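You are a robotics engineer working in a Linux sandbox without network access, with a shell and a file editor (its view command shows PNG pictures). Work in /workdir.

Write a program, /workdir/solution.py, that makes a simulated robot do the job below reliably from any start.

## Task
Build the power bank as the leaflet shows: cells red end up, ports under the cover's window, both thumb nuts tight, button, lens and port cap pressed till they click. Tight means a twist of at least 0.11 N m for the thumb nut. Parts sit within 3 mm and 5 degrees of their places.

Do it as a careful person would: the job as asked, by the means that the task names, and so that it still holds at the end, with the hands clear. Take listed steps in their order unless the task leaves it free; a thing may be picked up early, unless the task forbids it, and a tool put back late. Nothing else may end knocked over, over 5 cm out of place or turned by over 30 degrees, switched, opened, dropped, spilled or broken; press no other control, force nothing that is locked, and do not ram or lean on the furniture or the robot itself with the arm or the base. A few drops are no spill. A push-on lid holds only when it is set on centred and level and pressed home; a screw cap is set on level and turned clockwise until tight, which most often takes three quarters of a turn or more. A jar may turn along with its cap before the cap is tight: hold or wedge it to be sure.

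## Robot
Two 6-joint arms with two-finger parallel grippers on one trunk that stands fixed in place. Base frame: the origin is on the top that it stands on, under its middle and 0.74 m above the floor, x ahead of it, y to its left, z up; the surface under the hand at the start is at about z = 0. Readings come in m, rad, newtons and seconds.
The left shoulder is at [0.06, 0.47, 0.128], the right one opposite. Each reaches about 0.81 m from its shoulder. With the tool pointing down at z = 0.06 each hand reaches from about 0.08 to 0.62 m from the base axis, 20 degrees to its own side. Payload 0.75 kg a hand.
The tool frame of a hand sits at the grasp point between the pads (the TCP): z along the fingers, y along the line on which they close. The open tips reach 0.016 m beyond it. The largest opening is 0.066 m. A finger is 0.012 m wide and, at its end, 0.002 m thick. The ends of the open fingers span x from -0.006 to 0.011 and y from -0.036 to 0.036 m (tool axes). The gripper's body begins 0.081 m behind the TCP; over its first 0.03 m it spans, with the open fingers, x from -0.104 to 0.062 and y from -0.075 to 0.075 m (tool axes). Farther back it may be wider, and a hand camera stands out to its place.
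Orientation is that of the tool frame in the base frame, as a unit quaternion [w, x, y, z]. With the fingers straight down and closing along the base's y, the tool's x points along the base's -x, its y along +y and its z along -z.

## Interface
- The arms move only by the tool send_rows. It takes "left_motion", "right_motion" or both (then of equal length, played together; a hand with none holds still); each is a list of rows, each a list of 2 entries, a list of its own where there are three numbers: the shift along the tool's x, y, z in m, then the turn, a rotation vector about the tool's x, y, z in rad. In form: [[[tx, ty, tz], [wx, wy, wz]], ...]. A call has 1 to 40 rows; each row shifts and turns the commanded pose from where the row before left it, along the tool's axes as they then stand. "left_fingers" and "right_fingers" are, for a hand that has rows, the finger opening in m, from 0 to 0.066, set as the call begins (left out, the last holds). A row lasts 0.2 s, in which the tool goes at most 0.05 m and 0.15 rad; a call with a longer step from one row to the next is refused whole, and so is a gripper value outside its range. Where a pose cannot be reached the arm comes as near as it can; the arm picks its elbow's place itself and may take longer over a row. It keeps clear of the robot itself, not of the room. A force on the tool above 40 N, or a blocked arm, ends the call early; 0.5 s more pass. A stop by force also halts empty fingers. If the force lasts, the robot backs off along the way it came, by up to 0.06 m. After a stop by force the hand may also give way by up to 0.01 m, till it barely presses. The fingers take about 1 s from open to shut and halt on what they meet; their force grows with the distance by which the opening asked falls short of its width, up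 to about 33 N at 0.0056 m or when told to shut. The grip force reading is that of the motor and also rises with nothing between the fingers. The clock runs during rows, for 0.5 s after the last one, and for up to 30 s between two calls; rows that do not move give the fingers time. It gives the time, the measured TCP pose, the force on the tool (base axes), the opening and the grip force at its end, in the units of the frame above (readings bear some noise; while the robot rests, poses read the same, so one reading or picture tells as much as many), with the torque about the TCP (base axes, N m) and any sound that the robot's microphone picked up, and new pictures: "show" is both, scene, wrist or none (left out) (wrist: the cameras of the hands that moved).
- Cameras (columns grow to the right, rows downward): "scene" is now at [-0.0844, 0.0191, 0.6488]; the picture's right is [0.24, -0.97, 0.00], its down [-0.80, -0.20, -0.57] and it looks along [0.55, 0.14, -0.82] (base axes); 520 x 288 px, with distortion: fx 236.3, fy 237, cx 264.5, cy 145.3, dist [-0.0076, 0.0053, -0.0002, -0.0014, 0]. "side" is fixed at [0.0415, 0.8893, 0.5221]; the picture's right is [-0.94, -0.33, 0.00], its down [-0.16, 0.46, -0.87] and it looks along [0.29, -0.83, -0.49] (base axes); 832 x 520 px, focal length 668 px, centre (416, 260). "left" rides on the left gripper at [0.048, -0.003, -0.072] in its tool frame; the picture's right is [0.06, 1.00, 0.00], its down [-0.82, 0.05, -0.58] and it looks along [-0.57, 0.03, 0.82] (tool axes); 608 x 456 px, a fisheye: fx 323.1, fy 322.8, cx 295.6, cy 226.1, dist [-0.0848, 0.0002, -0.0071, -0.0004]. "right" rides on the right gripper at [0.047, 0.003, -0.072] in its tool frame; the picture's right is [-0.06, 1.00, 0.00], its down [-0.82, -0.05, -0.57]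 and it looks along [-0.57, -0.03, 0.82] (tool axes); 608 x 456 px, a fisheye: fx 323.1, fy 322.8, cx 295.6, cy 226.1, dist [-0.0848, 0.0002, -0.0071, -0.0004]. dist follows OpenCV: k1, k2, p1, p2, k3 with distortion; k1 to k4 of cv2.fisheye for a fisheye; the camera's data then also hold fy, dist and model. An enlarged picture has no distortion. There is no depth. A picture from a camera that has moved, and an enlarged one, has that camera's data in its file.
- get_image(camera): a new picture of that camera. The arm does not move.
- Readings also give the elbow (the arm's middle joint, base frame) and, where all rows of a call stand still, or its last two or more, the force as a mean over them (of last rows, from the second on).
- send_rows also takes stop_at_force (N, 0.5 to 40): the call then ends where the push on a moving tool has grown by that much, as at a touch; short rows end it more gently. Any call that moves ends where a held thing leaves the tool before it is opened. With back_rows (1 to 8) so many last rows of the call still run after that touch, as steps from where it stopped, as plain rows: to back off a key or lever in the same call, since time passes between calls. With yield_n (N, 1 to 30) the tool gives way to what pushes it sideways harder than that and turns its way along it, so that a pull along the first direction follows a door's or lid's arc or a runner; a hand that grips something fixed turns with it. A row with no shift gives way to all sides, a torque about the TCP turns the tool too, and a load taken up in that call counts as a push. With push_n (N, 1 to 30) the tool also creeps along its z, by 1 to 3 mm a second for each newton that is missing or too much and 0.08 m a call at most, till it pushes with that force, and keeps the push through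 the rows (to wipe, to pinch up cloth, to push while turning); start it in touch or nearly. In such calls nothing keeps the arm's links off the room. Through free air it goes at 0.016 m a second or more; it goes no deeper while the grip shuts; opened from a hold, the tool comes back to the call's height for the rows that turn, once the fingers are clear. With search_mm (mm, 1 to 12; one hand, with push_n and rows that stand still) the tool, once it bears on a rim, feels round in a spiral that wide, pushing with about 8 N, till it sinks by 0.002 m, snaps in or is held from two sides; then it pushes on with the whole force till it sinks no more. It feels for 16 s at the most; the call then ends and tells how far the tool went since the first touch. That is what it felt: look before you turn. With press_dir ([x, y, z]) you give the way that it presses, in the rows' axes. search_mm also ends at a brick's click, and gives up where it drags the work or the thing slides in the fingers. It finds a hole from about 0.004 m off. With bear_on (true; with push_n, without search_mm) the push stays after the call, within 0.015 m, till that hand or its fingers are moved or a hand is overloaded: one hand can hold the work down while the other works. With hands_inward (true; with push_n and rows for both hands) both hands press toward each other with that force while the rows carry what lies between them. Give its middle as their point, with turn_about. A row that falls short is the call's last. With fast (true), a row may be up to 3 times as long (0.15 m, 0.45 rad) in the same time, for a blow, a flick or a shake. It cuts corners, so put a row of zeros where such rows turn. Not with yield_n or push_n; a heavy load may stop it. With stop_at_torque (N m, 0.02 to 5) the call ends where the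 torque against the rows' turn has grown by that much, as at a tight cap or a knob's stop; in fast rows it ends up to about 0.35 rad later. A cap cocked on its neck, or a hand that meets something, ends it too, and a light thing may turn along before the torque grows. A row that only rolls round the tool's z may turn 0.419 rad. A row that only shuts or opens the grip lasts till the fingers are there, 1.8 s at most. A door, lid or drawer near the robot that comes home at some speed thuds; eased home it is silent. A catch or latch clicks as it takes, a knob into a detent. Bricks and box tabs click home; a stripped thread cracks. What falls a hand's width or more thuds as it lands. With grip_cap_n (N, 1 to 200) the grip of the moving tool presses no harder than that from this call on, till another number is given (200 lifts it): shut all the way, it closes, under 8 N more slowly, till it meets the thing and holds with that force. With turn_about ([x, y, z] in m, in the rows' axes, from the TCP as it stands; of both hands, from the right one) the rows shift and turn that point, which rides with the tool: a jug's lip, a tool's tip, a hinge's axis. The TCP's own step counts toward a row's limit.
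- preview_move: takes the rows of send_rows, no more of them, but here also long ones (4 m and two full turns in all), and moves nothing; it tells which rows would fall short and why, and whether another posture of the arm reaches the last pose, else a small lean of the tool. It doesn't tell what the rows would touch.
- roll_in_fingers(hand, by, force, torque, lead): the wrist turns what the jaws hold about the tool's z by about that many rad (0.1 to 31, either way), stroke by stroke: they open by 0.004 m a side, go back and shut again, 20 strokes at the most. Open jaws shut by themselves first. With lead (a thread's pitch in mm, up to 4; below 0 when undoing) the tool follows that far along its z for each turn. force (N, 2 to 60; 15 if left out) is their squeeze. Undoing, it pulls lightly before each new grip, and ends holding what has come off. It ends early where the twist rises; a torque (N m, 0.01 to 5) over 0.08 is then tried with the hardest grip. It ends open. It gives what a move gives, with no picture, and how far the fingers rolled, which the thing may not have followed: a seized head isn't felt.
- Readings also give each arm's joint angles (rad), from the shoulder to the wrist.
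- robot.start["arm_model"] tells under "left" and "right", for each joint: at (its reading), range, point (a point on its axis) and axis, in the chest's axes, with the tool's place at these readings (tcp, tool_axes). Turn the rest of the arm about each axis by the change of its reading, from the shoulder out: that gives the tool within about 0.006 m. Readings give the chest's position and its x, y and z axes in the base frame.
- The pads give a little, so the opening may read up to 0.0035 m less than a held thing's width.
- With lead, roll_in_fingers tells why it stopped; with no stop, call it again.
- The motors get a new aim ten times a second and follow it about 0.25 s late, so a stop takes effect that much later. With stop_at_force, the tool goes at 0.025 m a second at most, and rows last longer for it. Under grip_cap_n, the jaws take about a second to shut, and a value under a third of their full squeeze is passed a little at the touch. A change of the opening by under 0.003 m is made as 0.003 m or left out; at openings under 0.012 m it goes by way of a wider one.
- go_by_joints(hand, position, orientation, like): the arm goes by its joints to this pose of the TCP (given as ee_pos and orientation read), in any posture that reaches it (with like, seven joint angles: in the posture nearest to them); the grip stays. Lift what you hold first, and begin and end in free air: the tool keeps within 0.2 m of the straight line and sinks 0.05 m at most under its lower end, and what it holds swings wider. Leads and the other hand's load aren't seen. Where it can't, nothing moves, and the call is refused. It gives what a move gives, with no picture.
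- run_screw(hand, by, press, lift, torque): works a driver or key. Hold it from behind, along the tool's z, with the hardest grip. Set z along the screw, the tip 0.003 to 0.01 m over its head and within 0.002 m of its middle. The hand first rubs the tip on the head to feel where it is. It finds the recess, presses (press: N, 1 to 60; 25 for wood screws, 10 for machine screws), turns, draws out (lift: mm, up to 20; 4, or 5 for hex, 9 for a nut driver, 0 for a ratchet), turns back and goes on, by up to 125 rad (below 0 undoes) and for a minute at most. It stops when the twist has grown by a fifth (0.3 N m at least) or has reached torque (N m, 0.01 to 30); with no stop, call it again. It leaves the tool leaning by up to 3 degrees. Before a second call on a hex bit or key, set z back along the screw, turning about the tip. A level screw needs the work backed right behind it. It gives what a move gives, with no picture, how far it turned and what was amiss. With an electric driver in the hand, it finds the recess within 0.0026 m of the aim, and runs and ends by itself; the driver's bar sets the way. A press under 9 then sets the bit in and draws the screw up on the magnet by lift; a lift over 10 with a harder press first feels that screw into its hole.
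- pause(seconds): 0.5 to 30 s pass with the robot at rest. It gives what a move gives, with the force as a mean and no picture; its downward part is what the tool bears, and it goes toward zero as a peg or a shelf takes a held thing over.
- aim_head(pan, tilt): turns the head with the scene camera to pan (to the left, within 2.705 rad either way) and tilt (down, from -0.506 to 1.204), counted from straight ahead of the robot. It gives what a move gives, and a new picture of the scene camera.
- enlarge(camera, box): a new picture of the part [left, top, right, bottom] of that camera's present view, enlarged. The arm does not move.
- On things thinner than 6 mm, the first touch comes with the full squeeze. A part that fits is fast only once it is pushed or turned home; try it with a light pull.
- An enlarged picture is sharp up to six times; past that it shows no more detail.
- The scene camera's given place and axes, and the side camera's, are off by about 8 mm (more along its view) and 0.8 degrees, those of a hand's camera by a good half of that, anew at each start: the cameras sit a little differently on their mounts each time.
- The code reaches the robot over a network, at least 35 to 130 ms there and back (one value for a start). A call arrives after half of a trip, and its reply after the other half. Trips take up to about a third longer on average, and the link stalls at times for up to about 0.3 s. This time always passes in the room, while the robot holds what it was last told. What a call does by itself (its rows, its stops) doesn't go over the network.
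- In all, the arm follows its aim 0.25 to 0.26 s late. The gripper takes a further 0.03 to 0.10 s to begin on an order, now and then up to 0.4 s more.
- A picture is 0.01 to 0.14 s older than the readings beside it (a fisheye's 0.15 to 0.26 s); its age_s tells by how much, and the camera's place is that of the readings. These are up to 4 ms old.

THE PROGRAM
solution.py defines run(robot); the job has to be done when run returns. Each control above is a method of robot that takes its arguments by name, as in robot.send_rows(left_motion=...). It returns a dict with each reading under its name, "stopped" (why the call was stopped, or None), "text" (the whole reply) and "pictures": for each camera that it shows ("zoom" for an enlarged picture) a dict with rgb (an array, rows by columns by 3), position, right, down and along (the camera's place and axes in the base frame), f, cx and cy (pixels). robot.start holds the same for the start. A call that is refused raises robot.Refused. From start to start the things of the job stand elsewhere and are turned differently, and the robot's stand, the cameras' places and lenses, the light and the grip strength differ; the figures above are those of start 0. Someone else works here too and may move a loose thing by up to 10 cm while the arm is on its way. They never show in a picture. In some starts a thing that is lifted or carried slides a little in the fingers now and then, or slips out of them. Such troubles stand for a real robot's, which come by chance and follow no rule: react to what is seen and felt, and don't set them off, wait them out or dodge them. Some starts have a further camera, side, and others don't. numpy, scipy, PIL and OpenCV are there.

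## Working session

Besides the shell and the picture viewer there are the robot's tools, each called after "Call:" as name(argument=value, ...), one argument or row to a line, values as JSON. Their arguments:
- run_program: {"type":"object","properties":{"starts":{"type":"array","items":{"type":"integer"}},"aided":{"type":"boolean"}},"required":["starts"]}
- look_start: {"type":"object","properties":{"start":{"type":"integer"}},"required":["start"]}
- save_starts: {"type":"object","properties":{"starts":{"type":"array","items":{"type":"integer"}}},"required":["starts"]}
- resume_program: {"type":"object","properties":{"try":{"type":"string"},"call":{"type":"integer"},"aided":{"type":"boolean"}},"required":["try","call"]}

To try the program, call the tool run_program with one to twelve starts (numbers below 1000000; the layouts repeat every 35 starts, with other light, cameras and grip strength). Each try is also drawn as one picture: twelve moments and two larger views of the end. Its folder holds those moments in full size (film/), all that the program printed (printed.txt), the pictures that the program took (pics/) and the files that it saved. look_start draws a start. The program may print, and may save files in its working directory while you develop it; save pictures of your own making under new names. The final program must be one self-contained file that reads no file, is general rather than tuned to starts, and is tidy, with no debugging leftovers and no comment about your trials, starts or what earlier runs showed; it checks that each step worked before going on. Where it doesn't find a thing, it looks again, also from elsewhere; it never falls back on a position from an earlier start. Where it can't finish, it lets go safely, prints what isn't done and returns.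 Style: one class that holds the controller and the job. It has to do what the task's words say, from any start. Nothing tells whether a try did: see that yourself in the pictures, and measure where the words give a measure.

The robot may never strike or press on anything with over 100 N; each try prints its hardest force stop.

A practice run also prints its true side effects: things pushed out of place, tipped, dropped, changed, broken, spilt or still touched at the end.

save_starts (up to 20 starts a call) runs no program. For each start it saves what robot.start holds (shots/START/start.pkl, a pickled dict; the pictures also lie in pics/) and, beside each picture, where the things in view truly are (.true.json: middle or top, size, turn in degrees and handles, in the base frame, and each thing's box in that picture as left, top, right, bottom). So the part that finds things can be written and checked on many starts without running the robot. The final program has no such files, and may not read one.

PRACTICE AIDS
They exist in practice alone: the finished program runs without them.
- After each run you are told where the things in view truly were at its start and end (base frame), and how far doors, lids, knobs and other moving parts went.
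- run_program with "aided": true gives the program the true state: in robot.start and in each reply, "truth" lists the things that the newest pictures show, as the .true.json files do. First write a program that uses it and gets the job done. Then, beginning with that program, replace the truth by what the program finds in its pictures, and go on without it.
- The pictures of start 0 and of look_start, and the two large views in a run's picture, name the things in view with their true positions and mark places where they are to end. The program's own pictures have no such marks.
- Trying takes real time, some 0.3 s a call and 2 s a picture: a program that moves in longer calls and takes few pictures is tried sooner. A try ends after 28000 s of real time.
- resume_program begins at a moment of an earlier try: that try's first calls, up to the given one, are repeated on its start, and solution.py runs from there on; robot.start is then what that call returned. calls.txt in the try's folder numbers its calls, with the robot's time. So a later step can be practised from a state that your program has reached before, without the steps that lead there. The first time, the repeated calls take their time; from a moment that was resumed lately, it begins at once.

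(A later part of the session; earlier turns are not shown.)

Call:
run_program(
  starts=[170,171,172,173,174,175,176,177,178,179,180,181],
)

```text
start 170: the program ran to its end; ended at 1953 s after 1149 calls; force stops 0; side effects: none; picture: runs/080_start170/film.png
truly, at the start (base frame, m): cell cage middle [0.418, 0.27, 0.028], turned -90.0 degrees; cell middle [0.218, 0.469, 0.041], turned 42.0 degrees; cell middle [0.248, 0.39, 0.041], turned -90.0 degrees; cell middle [0.248, 0.34, 0.041], turned -90.0 degrees; cell middle [0.22, 0.257, 0.041], turned -13.0 degrees; cell middle [0.348, 0.479, 0.041], turned 121.0 degrees; cell middle [0.3, 0.39, 0.041], turned -90.0 degrees; cell middle [0.3, 0.34, 0.041], turned -90.0 degrees; cell middle [0.316, 0.273, 0.041], turned 43.0 degrees; contact plate middle [0.251, 0.01, 0.022], turned -90.0 degrees; spacer middle [0.32, -0.125, 0.014], turned -120.0 degrees; spacer middle [0.245, -0.12, 0.014], turned 92.0 degrees; charger board middle [0.331, 0.01, 0.026], turned -90.0 degrees; orange case middle [0.422, 0.367, 0.054], turned -171.0 degrees; top cover middle [0.418, 0.01, 0.026], turned -90.0 degrees; thumb nut middle [0.197, -0.086, 0.009], turned -88.0 degrees
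truly, at the end (base frame, m): cell cage middle [0.308, 0.17, 0.036], turned -91.0 degrees; cell middle [0.318, 0.138, 0.048], turned -80.0 degrees; cell middle [0.319, 0.202, 0.048], turned -143.0 degrees; cell middle [0.297, 0.138, 0.048], turned -87.0 degrees; cell middle [0.298, 0.181, 0.048], turned 5.0 degrees; cell middle [0.298, 0.16, 0.048], turned 69.0 degrees; cell middle [0.319, 0.159, 0.048], turned -161.0 degrees; cell middle [0.319, 0.181, 0.048], turned -148.0 degrees; cell middle [0.298, 0.202, 0.048], turned 140.0 degrees; contact plate middle [0.308, 0.17, 0.083], turned -91.0 degrees; spacer middle [0.307, 0.118, 0.091], turned -154.0 degrees; spacer middle [0.309, 0.222, 0.091], turned -105.0 degrees; charger board middle [0.308, 0.17, 0.103], turned -91.0 degrees; orange case middle [0.308, 0.17, 0.062], turned 89.0 degrees; top cover middle [0.308, 0.17, 0.113], turned -91.0 degrees; thumb nut middle [0.309, 0.222, 0.119], turned -38.0 degrees
button: the hand does not get to a free place
The power bank is built.

start 171: the program ran to its end; ended at 1606 s after 1038 calls; force stops 0; side effects: none; picture: runs/080_start171/film.png
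truly, at the start (base frame, m): cell cage middle [0.437, 0.27, 0.028], turned 13.0 degrees; cell middle [0.263, 0.476, 0.041], turned 44.0 degrees; cell middle [0.248, 0.39, 0.041], turned -90.0 degrees; cell middle [0.248, 0.34, 0.041], turned -90.0 degrees; cell middle [0.248, 0.29, 0.041], turned -90.0 degrees; cell middle [0.3, 0.44, 0.041], turned -90.0 degrees; cell middle [0.3, 0.39, 0.041], turned -90.0 degrees; cell middle [0.3, 0.34, 0.041], turned -90.0 degrees; cell middle [0.3, 0.29, 0.041], turned -90.0 degrees; contact plate middle [0.251, 0.01, 0.022], turned -90.0 degrees; spacer middle [0.199, -0.075, 0.006], turned 97.0 degrees; spacer middle [0.299, -0.131, 0.014], turned -139.0 degrees; charger board middle [0.331, 0.01, 0.026], turned -90.0 degrees; orange case middle [0.39, 0.358, 0.054], turned 2.0 degrees; top cover middle [0.418, 0.01, 0.026], turned -90.0 degrees; thumb nut middle [0.245, -0.126, 0.015], turned 97.0 degrees
truly, at the end (base frame, m): cell cage middle [0.308, 0.169, 0.036], turned -91.0 degrees; cell middle [0.297, 0.138, 0.048], turned 19.0 degrees; cell middle [0.319, 0.159, 0.048], turned -166.0 degrees; cell middle [0.319, 0.18, 0.048], turned -147.0 degrees; cell middle [0.318, 0.137, 0.048], turned -169.0 degrees; cell middle [0.298, 0.159, 0.048], turned -135.0 degrees; cell middle [0.319, 0.201, 0.048], turned -132.0 degrees; cell middle [0.298, 0.179, 0.048], turned -115.0 degrees; cell middle [0.298, 0.201, 0.048], turned 6.0 degrees; contact plate middle [0.308, 0.169, 0.083], turned -91.0 degrees; spacer middle [0.307, 0.117, 0.091], turned -6.0 degrees; spacer middle [0.309, 0.221, 0.091], turned 24.0 degrees; charger board middle [0.308, 0.169, 0.103], turned -91.0 degrees; orange case middle [0.308, 0.169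, 0.062], turned -91.0 degrees; top cover middle [0.308, 0.169, 0.113], turned -91.0 degrees; thumb nut middle [0.309, 0.221, 0.119], turned 61.0 degrees
port cap: it is no longer where it was seen
The power bank is built.

start 172: the program ran to its end; ended at 1683 s after 1027 calls; force stops 0; side effects: none; picture: runs/080_start172/film.png
truly, at the start (base frame, m): cell cage middle [0.418, 0.27, 0.028], turned -90.0 degrees; cell middle [0.224, 0.521, 0.009], turned 0.0 degrees; cell middle [0.248, 0.39, 0.041], turned -90.0 degrees; cell middle [0.248, 0.34, 0.041], turned -90.0 degrees; cell middle [0.248, 0.29, 0.041], turned -90.0 degrees; cell middle [0.3, 0.44, 0.041], turned -90.0 degrees; cell middle [0.3, 0.39, 0.041], turned -90.0 degrees; cell middle [0.3, 0.34, 0.041], turned -90.0 degrees; cell middle [0.3, 0.29, 0.041], turned -90.0 degrees; contact plate middle [0.251, 0.01, 0.022], turned -90.0 degrees; spacer middle [0.263, -0.158, 0.006], turned -32.0 degrees; spacer middle [0.25, -0.118, 0.014], turned -138.0 degrees; charger board middle [0.331, 0.01, 0.026], turned -90.0 degrees; orange case middle [0.4, 0.393, 0.054], turned 167.0 degrees; top cover middle [0.418, 0.01, 0.026], turned -90.0 degrees; thumb nut middle [0.305, -0.149, 0.008], turned 52.0 degrees
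truly, at the end (base frame, m): cell cage middle [0.308, 0.169, 0.036], turned -90.0 degrees; cell middle [0.297, 0.201, 0.048], turned 118.0 degrees; cell middle [0.318, 0.201, 0.048], turned -117.0 degrees; cell middle [0.297, 0.138, 0.048], turned -85.0 degrees; cell middle [0.297, 0.18, 0.048], turned -67.0 degrees; cell middle [0.318, 0.18, 0.048], turned -170.0 degrees; cell middle [0.297, 0.159, 0.048], turned -124.0 degrees; cell middle [0.318, 0.138, 0.048], turned -177.0 degrees; cell middle [0.318, 0.159, 0.048], turned -148.0 degrees; contact plate middle [0.308, 0.17, 0.083], turned -90.0 degrees; spacer middle [0.307, 0.118, 0.091], turned -32.0 degrees; spacer middle [0.308, 0.221, 0.091], turned 38.0 degrees; charger board middle [0.308, 0.17, 0.103], turned -91.0 degrees; orange case middle [0.308, 0.17, 0.062], turned 89.0 degrees; top cover middle [0.308, 0.169, 0.113], turned -91.0 degrees; thumb nut middle [0.307, 0.118, 0.119], turned -36.0 degrees
The power bank is built.

start 173: the program ran to its end; ended at 1773 s after 1073 calls; force stops 0; side effects: none; picture: runs/080_start173/film.png
truly, at the start (base frame, m): cell cage middle [0.418, 0.27, 0.028], turned -90.0 degrees; cell middle [0.24, 0.468, 0.041], turned -42.0 degrees; cell middle [0.248, 0.39, 0.041], turned -90.0 degrees; cell middle [0.248, 0.34, 0.041], turned -90.0 degrees; cell middle [0.248, 0.29, 0.041], turned -90.0 degrees; cell middle [0.345, 0.462, 0.041], turned -35.0 degrees; cell middle [0.3, 0.39, 0.041], turned -90.0 degrees; cell middle [0.325, 0.346, 0.041], turned -49.0 degrees; cell middle [0.293, 0.26, 0.041], turned 71.0 degrees; contact plate middle [0.251, 0.01, 0.022], turned -90.0 degrees; spacer middle [0.274, -0.16, 0.006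], turned 106.0 degrees; spacer middle [0.234, -0.114, 0.014], turned 172.0 degrees; charger board middle [0.331, 0.01, 0.026], turned -90.0 degrees; orange case middle [0.413, 0.405, 0.054], turned -90.0 degrees; top cover middle [0.418, 0.01, 0.026], turned -90.0 degrees; thumb nut middle [0.333, -0.092, 0.015], turned -90.0 degrees
truly, at the end (base frame, m): cell cage middle [0.309, 0.169, 0.036], turned -90.0 degrees; cell middle [0.298, 0.179, 0.048], turned 10.0 degrees; cell middle [0.319, 0.2, 0.048], turned -121.0 degrees; cell middle [0.298, 0.158, 0.048], turned -96.0 degrees; cell middle [0.32, 0.137, 0.048], turned -166.0 degrees; cell middle [0.319, 0.158, 0.048], turned -124.0 degrees; cell middle [0.298, 0.2, 0.048], turned -7.0 degrees; cell middle [0.32, 0.179, 0.048], turned -110.0 degrees; cell middle [0.298, 0.137, 0.048], turned 79.0 degrees; contact plate middle [0.309, 0.169, 0.083], turned -90.0 degrees; spacer middle [0.309, 0.117, 0.091], turned 67.0 degrees; spacer middle [0.309, 0.221, 0.091], turned -23.0 degrees; charger board middle [0.309, 0.169, 0.103], turned -90.0 degrees; orange case middle [0.309, 0.169, 0.062], turned -90.0 degrees; top cover middle [0.308, 0.168, 0.113], turned -90.0 degrees; thumb nut middle [0.309, 0.221, 0.119], turned 128.0 degrees
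thumb nut: it is no longer where it was seen
The power bank is built.

start 174: the program ran to its end; ended at 1987 s after 1227 calls; force stops 0; side effects: none; picture: runs/080_start174/film.png
truly, at the start (base frame, m): cell cage middle [0.434, 0.318, 0.028], turned -71.0 degrees; cell middle [0.221, 0.577, 0.009], turned 179.0 degrees; cell middle [0.248, 0.44, 0.041], turned -90.0 degrees; cell middle [0.219, 0.379, 0.041], turned -40.0 degrees; cell middle [0.248, 0.34, 0.041], turned -90.0 degrees; cell middle [0.36, 0.49, 0.041], turned -90.0 degrees; cell middle [0.3, 0.44, 0.041], turned -90.0 degrees; cell middle [0.3, 0.39, 0.041], turned -90.0 degrees; cell middle [0.332, 0.332, 0.041], turned -126.0 degrees; contact plate middle [0.251, 0.06, 0.022], turned -90.0 degrees; spacer middle [0.271, -0.098, 0.006], turned 0.0 degrees; spacer middle [0.233, -0.054, 0.014], turned 90.0 degrees; charger board middle [0.331, 0.06, 0.026], turned -90.0 degrees; orange case middle [0.413, 0.455, 0.054], turned -90.0 degrees; top cover middle [0.418, 0.06, 0.026], turned -90.0 degrees; thumb nut middle [0.308, -0.072, 0.015], turned -93.0 degrees
truly, at the end (base frame, m): cell cage middle [0.309, 0.219, 0.036], turned -90.0 degrees; cell middle [0.298, 0.251, 0.048], turned -14.0 degrees; cell middle [0.319, 0.188, 0.048], turned 164.0 degrees; cell middle [0.319, 0.23, 0.048], turned -101.0 degrees; cell middle [0.319, 0.251, 0.048], turned -118.0 degrees; cell middle [0.298, 0.23, 0.048], turned -114.0 degrees; cell middle [0.319, 0.209, 0.048], turned -172.0 degrees; cell middle [0.298, 0.209, 0.048], turned -123.0 degrees; cell middle [0.298, 0.187, 0.048], turned -137.0 degrees; contact plate middle [0.309, 0.219, 0.083], turned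 -90.0 degrees; spacer middle [0.308, 0.167, 0.091], turned -115.0 degrees; spacer middle [0.309, 0.271, 0.091], turned -45.0 degrees; charger board middle [0.308, 0.22, 0.103], turned -90.0 degrees; orange case middle [0.308, 0.219, 0.062], turned -90.0 degrees; top cover middle [0.309, 0.219, 0.113], turned -90.0 degrees; thumb nut middle [0.309, 0.271, 0.119], turned -123.0 degrees
cell: it slipped out of the fingers
cell: it slipped out of the fingers
The power bank is built.

start 175: the program ran to its end; ended at 1754 s after 1049 calls; force stops 0; side effects: none; picture: runs/080_start175/film.png
truly, at the start (base frame, m): cell cage middle [0.456, 0.183, 0.028], turned -122.0 degrees; cell middle [0.264, 0.478, 0.041], turned 172.0 degrees; cell middle [0.248, 0.39, 0.041], turned -90.0 degrees; cell middle [0.248, 0.34, 0.041], turned -90.0 degrees; cell middle [0.248, 0.29, 0.041], turned -90.0 degrees; cell middle [0.3, 0.44, 0.041], turned -90.0 degrees; cell middle [0.3, 0.39, 0.041], turned -90.0 degrees; cell middle [0.3, 0.34, 0.041], turned -90.0 degrees; cell middle [0.3, 0.29, 0.041], turned -90.0 degrees; contact plate middle [0.251, 0.01, 0.022], turned -90.0 degrees; spacer middle [0.325, -0.149, 0.006], turned -97.0 degrees; spacer middle [0.215, -0.084, 0.014], turned 175.0 degrees; charger board middle [0.331, 0.01, 0.026], turned -90.0 degrees; orange case middle [0.413, 0.405, 0.054], turned -90.0 degrees; top cover middle [0.418, 0.01, 0.026], turned -90.0 degrees; thumb nut middle [0.241, -0.149, 0.009], turned -64.0 degrees
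truly, at the end (base frame, m): cell cage middle [0.309, 0.169, 0.036], turned -91.0 degrees; cell middle [0.299, 0.159, 0.048], turned 124.0 degrees; cell middle [0.319, 0.201, 0.048], turned -135.0 degrees; cell middle [0.298, 0.138, 0.048], turned -86.0 degrees; cell middle [0.298, 0.201, 0.048], turned 25.0 degrees; cell middle [0.299, 0.18, 0.048], turned -123.0 degrees; cell middle [0.319, 0.18, 0.048], turned -162.0 degrees; cell middle [0.319, 0.138, 0.048], turned 178.0 degrees; cell middle [0.319, 0.159, 0.048], turned -149.0 degrees; contact plate middle [0.308, 0.17, 0.083], turned -90.0 degrees; spacer middle [0.308, 0.117, 0.091], turned -152.0 degrees; spacer middle [0.309, 0.221, 0.091], turned -13.0 degrees; charger board middle [0.308, 0.169, 0.103], turned -90.0 degrees; orange case middle [0.309, 0.169, 0.062], turned -91.0 degrees; top cover middle [0.309, 0.169, 0.113], turned -91.0 degrees; thumb nut middle [0.308, 0.117, 0.119], turned 174.0 degrees
thumb nut: it is no longer where it was seen
The power bank is built.

start 176: the program ran to its end; ended at 1693 s after 1050 calls; force stops 0; side effects: none; picture: runs/080_start176/film.png
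truly, at the start (base frame, m): cell cage middle [0.454, 0.25, 0.028], turned 118.0 degrees; cell middle [0.229, 0.468, 0.041], turned -143.0 degrees; cell middle [0.248, 0.39, 0.041], turned -90.0 degrees; cell middle [0.248, 0.34, 0.041], turned -90.0 degrees; cell middle [0.248, 0.29, 0.041], turned -90.0 degrees; cell middle [0.3, 0.44, 0.041], turned -90.0 degrees; cell middle [0.3, 0.39, 0.041], turned -90.0 degrees; cell middle [0.3, 0.34, 0.041], turned -90.0 degrees; cell middle [0.3, 0.29, 0.041], turned -90.0 degrees; contact plate middle [0.251, 0.01, 0.022], turned -90.0 degrees; spacer middle [0.212, -0.12, 0.014], turned 58.0 degrees; spacer middle [0.26, -0.106, 0.014], turned -40.0 degrees; charger board middle [0.331, 0.01, 0.026], turned -90.0 degrees; orange case middle [0.413, 0.405, 0.054], turned -90.0 degrees; top cover middle [0.418, 0.01, 0.026], turned -90.0 degrees; thumb nut middle [0.308, -0.15, 0.007], turned -61.0 degrees
truly, at the end (base frame, m): cell cage middle [0.308, 0.169, 0.036], turned -90.0 degrees; cell middle [0.298, 0.201, 0.048], turned -86.0 degrees; cell middle [0.298, 0.138, 0.048], turned -104.0 degrees; cell middle [0.297, 0.159, 0.048], turned -102.0 degrees; cell middle [0.319, 0.18, 0.048], turned -127.0 degrees; cell middle [0.319, 0.201, 0.048], turned -147.0 degrees; cell middle [0.298, 0.18, 0.048], turned -108.0 degrees; cell middle [0.319, 0.138, 0.048], turned -177.0 degrees; cell middle [0.318, 0.159, 0.048], turned -147.0 degrees; contact plate middle [0.309, 0.169, 0.083], turned -90.0 degrees; spacer middle [0.309, 0.221, 0.091], turned -137.0 degrees; spacer middle [0.309, 0.117, 0.091], turned -68.0 degrees; charger board middle [0.309, 0.169, 0.103], turned -90.0 degrees; orange case middle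 [0.309, 0.169, 0.062], turned -90.0 degrees; top cover middle [0.309, 0.169, 0.113], turned -90.0 degrees; thumb nut middle [0.309, 0.117, 0.119], turned -133.0 degrees
spacer: it is no longer where it was seen
The power bank is built.

start 177: the program ran to its end; ended at 1542 s after 960 calls; force stops 0; side effects: none; picture: runs/080_start177/film.png
truly, at the start (base frame, m): cell cage middle [0.404, 0.213, 0.028], turned 177.0 degrees; cell middle [0.248, 0.44, 0.041], turned -90.0 degrees; cell middle [0.248, 0.39, 0.041], turned -90.0 degrees; cell middle [0.248, 0.34, 0.041], turned -90.0 degrees; cell middle [0.248, 0.29, 0.041], turned -90.0 degrees; cell middle [0.3, 0.44, 0.041], turned -90.0 degrees; cell middle [0.3, 0.39, 0.041], turned -90.0 degrees; cell middle [0.3, 0.34, 0.041], turned -90.0 degrees; cell middle [0.342, 0.291, 0.041], turned 179.0 degrees; contact plate middle [0.251, 0.01, 0.022], turned -90.0 degrees; spacer middle [0.29, -0.136, 0.014], turned 154.0 degrees; spacer middle [0.212, -0.114, 0.014], turned 161.0 degrees; charger board middle [0.331, 0.01, 0.026], turned -90.0 degrees; orange case middle [0.451, 0.405, 0.054], turned 107.0 degrees; top cover middle [0.418, 0.01, 0.026], turned -90.0 degrees; thumb nut middle [0.209, -0.076, 0.015], turned -87.0 degrees
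truly, at the end (base frame, m): cell cage middle [0.308, 0.17, 0.036], turned 89.0 degrees; cell middle [0.318, 0.138, 0.048], turned 161.0 degrees; cell middle [0.319, 0.202, 0.048], turned -122.0 degrees; cell middle [0.297, 0.202, 0.048], turned 11.0 degrees; cell middle [0.298, 0.18, 0.048], turned -100.0 degrees; cell middle [0.319, 0.181, 0.048], turned -147.0 degrees; cell middle [0.297, 0.138, 0.048], turned -177.0 degrees; contact plate middle [0.308, 0.17, 0.083], turned -91.0 degrees; spacer middle [0.307, 0.118, 0.091], turned 156.0 degrees; spacer middle [0.308, 0.222, 0.091], turned -41.0 degrees; charger board middle [0.308, 0.17, 0.103], turned -91.0 degrees; orange case middle [0.308, 0.17, 0.062], turned 89.0 degrees; top cover middle [0.308, 0.17, 0.113], turned -91.0 degrees; thumb nut middle [0.309, 0.222, 0.119], turned -37.0 degrees; thumb nut middle [0.307, 0.118, 0.119], turned -77.0 degrees; button cap middle [0.308, 0.158, 0.119], turned -120.0 degrees
The power bank is built.

start 178: the program ran to its end; ended at 1650 s after 1031 calls; force stops 0; side effects: none; picture: runs/080_start178/film.png
truly, at the start (base frame, m): cell cage middle [0.418, 0.32, 0.028], turned -90.0 degrees; cell middle [0.248, 0.49, 0.041], turned -90.0 degrees; cell middle [0.248, 0.44, 0.041], turned -90.0 degrees; cell middle [0.248, 0.39, 0.041], turned -90.0 degrees; cell middle [0.248, 0.34, 0.041], turned -90.0 degrees; cell middle [0.3, 0.49, 0.041], turned -90.0 degrees; cell middle [0.3, 0.44, 0.041], turned -90.0 degrees; cell middle [0.3, 0.39, 0.041], turned -90.0 degrees; cell middle [0.297, 0.304, 0.041], turned 79.0 degrees; contact plate middle [0.251, 0.06, 0.022], turned -90.0 degrees; spacer middle [0.337, -0.098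, 0.006], turned -16.0 degrees; spacer middle [0.329, -0.053, 0.014], turned -91.0 degrees; charger board middle [0.331, 0.06, 0.026], turned -90.0 degrees; orange case middle [0.413, 0.455, 0.054], turned -90.0 degrees; top cover middle [0.418, 0.06, 0.026], turned -90.0 degrees; thumb nut middle [0.264, -0.077, 0.015], turned 41.0 degrees
truly, at the end (base frame, m): cell cage middle [0.308, 0.219, 0.036], turned -91.0 degrees; cell middle [0.297, 0.188, 0.048], turned -132.0 degrees; cell middle [0.318, 0.208, 0.048], turned -168.0 degrees; cell middle [0.298, 0.209, 0.048], turned -124.0 degrees; cell middle [0.298, 0.23, 0.048], turned -86.0 degrees; cell middle [0.319, 0.23, 0.048], turned 172.0 degrees; cell middle [0.319, 0.251, 0.048], turned -147.0 degrees; cell middle [0.318, 0.188, 0.048], turned 166.0 degrees; cell middle [0.298, 0.251, 0.048], turned 179.0 degrees; contact plate middle [0.308, 0.219, 0.083], turned -91.0 degrees; spacer middle [0.307, 0.167, 0.091], turned -66.0 degrees; spacer middle [0.309, 0.271, 0.091], turned 105.0 degrees; charger board middle [0.308, 0.219, 0.103], turned -91.0 degrees; orange case middle [0.308, 0.219, 0.062], turned -91.0 degrees; top cover middle [0.308, 0.219, 0.113], turned -91.0 degrees; thumb nut middle [0.309, 0.271, 0.119], turned 17.0 degrees
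The power bank is built.

start 179: the program ran to its end; ended at 861 s after 601 calls; force stops 0; side effects: none; picture: runs/080_start179/film.png
truly, at the start (base frame, m): cell cage middle [0.418, 0.27, 0.028], turned -90.0 degrees; cell middle [0.248, 0.44, 0.041], turned -90.0 degrees; cell middle [0.248, 0.39, 0.041], turned -90.0 degrees; cell middle [0.214, 0.327, 0.041], turned 3.0 degrees; cell middle [0.224, 0.279, 0.041], turned -63.0 degrees; cell middle [0.3, 0.44, 0.041], turned -90.0 degrees; cell middle [0.3, 0.39, 0.041], turned -90.0 degrees; cell middle [0.3, 0.34, 0.041], turned -90.0 degrees; cell middle [0.289, 0.271, 0.041], turned 90.0 degrees; contact plate middle [0.251, 0.01, 0.022], turned -90.0 degrees; spacer middle [0.337, -0.085, 0.014], turned 3.0 degrees; spacer middle [0.226, -0.148, 0.006], turned -120.0 degrees; charger board middle [0.331, 0.01, 0.026], turned -90.0 degrees; orange case middle [0.413, 0.405, 0.054], turned -90.0 degrees; top cover middle [0.418, 0.01, 0.026], turned -90.0 degrees; thumb nut middle [0.297, -0.135, 0.015], turned -8.0 degrees
truly, at the end (base frame, m): cell cage middle [0.487, 0.283, 0.029], turned -89.0 degrees; cell middle [0.248, 0.44, 0.041], turned -90.0 degrees; cell middle [0.248, 0.39, 0.041], turned -90.0 degrees; cell middle [0.214, 0.327, 0.041], turned 3.0 degrees; cell middle [0.224, 0.279, 0.041], turned -64.0 degrees; cell middle [0.3, 0.44, 0.041], turned -90.0 degrees; cell middle [0.3, 0.39, 0.041], turned -90.0 degrees; cell middle [0.3, 0.34, 0.041], turned -90.0 degrees; cell middle [0.289, 0.271, 0.041], turned 90.0 degrees; contact plate middle [0.251, 0.01, 0.022], turned -90.0 degrees; spacer middle [0.337, -0.085, 0.014], turned 3.0 degrees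; spacer middle [0.226, -0.148, 0.006], turned -120.0 degrees; charger board middle [0.331, 0.01, 0.026], turned -90.0 degrees; orange case middle [0.413, 0.405, 0.054], turned -90.0 degrees; top cover middle [0.418, 0.01, 0.026], turned -90.0 degrees; thumb nut middle [0.297, -0.135, 0.015], turned -8.0 degrees
cage: it slipped out of the fingers
cage: it is not to be seen
cage: it is not to be seen
cage: it is not to be seen
cage: it is not to be seen
Stopped: cage: it is not to be seen. Not fitted: cage, cell, cell, cell, cell, cell, cell, cell, cell, plate, spacer, spacer, board, case, cover, thumb nut, thumb nut, button, lens, port cap

start 180: the program ran to its end; ended at 1589 s after 985 calls; force stops 0; side effects: none; picture: runs/080_start180/film.png
truly, at the start (base frame, m): cell cage middle [0.418, 0.27, 0.028], turned -90.0 degrees; cell middle [0.215, 0.432, 0.041], turned 95.0 degrees; cell middle [0.248, 0.39, 0.041], turned -90.0 degrees; cell middle [0.248, 0.34, 0.041], turned -90.0 degrees; cell middle [0.285, 0.263, 0.041], turned -109.0 degrees; cell middle [0.3, 0.44, 0.041], turned -90.0 degrees; cell middle [0.3, 0.39, 0.041], turned -90.0 degrees; cell middle [0.3, 0.34, 0.041], turned -90.0 degrees; cell middle [0.329, 0.26, 0.041], turned 176.0 degrees; contact plate middle [0.251, 0.01, 0.022], turned -90.0 degrees; spacer middle [0.225, -0.074, 0.014], turned -112.0 degrees; spacer middle [0.209, -0.115, 0.014], turned 72.0 degrees; charger board middle [0.331, 0.01, 0.026], turned -90.0 degrees; orange case middle [0.413, 0.405, 0.054], turned -90.0 degrees; top cover middle [0.418, 0.01, 0.026], turned -90.0 degrees; thumb nut middle [0.305, -0.127, 0.015], turned 5.0 degrees
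truly, at the end (base frame, m): cell cage middle [0.308, 0.171, 0.036], turned -91.0 degrees; cell middle [0.297, 0.202, 0.048], turned -35.0 degrees; cell middle [0.318, 0.139, 0.048], turned 174.0 degrees; cell middle [0.318, 0.181, 0.048], turned -147.0 degrees; cell middle [0.297, 0.161, 0.048], turned -102.0 degrees; cell middle [0.297, 0.139, 0.048], turned -109.0 degrees; cell middle [0.318, 0.16, 0.048], turned -170.0 degrees; cell middle [0.318, 0.203, 0.048], turned -123.0 degrees; cell middle [0.297, 0.182, 0.048], turned -56.0 degrees; contact plate middle [0.308, 0.171, 0.083], turned -91.0 degrees; spacer middle [0.308, 0.222, 0.091], turned -8.0 degrees; spacer middle [0.307, 0.119, 0.091], turned 81.0 degrees; charger board middle [0.308, 0.17, 0.103], turned -91.0 degrees; orange case middle [0.308, 0.171, 0.062], turned -91.0 degrees; top cover middle [0.308, 0.17, 0.113], turned -91.0 degrees; thumb nut middle [0.309, 0.223, 0.119], turned -58.0 degrees
The power bank is built.

start 181: the program ran to its end; ended at 1611 s after 1036 calls; force stops 0; side effects: none; picture: runs/080_start181/film.png
truly, at the start (base frame, m): cell cage middle [0.418, 0.27, 0.028], turned -90.0 degrees; cell middle [0.239, 0.469, 0.041], turned -2.0 degrees; cell middle [0.248, 0.39, 0.041], turned -90.0 degrees; cell middle [0.248, 0.34, 0.041], turned -90.0 degrees; cell middle [0.278, 0.305, 0.041], turned -134.0 degrees; cell middle [0.337, 0.469, 0.041], turned 103.0 degrees; cell middle [0.3, 0.39, 0.041], turned -90.0 degrees; cell middle [0.3, 0.34, 0.041], turned -90.0 degrees; cell middle [0.328, 0.28, 0.041], turned 5.0 degrees; contact plate middle [0.251, 0.01, 0.022], turned -90.0 degrees; spacer middle [0.232, -0.115, 0.014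], turned -130.0 degrees; spacer middle [0.327, -0.103, 0.014], turned 163.0 degrees; charger board middle [0.331, 0.01, 0.026], turned -90.0 degrees; orange case middle [0.413, 0.405, 0.054], turned -90.0 degrees; top cover middle [0.418, 0.01, 0.026], turned -90.0 degrees; thumb nut middle [0.293, -0.136, 0.015], turned -106.0 degrees
truly, at the end (base frame, m): cell cage middle [0.308, 0.169, 0.036], turned -90.0 degrees; cell middle [0.298, 0.137, 0.048], turned -42.0 degrees; cell middle [0.319, 0.159, 0.048], turned -153.0 degrees; cell middle [0.32, 0.179, 0.048], turned -146.0 degrees; cell middle [0.298, 0.2, 0.048], turned -42.0 degrees; cell middle [0.319, 0.137, 0.048], turned -19.0 degrees; cell middle [0.319, 0.2, 0.048], turned -141.0 degrees; cell middle [0.298, 0.18, 0.048], turned -89.0 degrees; cell middle [0.298, 0.159, 0.048], turned 3.0 degrees; contact plate middle [0.309, 0.169, 0.083], turned -91.0 degrees; spacer middle [0.309, 0.221, 0.091], turned 32.0 degrees; spacer middle [0.308, 0.117, 0.091], turned 156.0 degrees; charger board middle [0.308, 0.169, 0.103], turned -90.0 degrees; orange case middle [0.308, 0.169, 0.062], turned -91.0 degrees; top cover middle [0.308, 0.17, 0.113], turned -90.0 degrees; thumb nut middle [0.309, 0.221, 0.119], turned -106.0 degrees
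cage: it is no longer where it was seen
The power bank is built.
```

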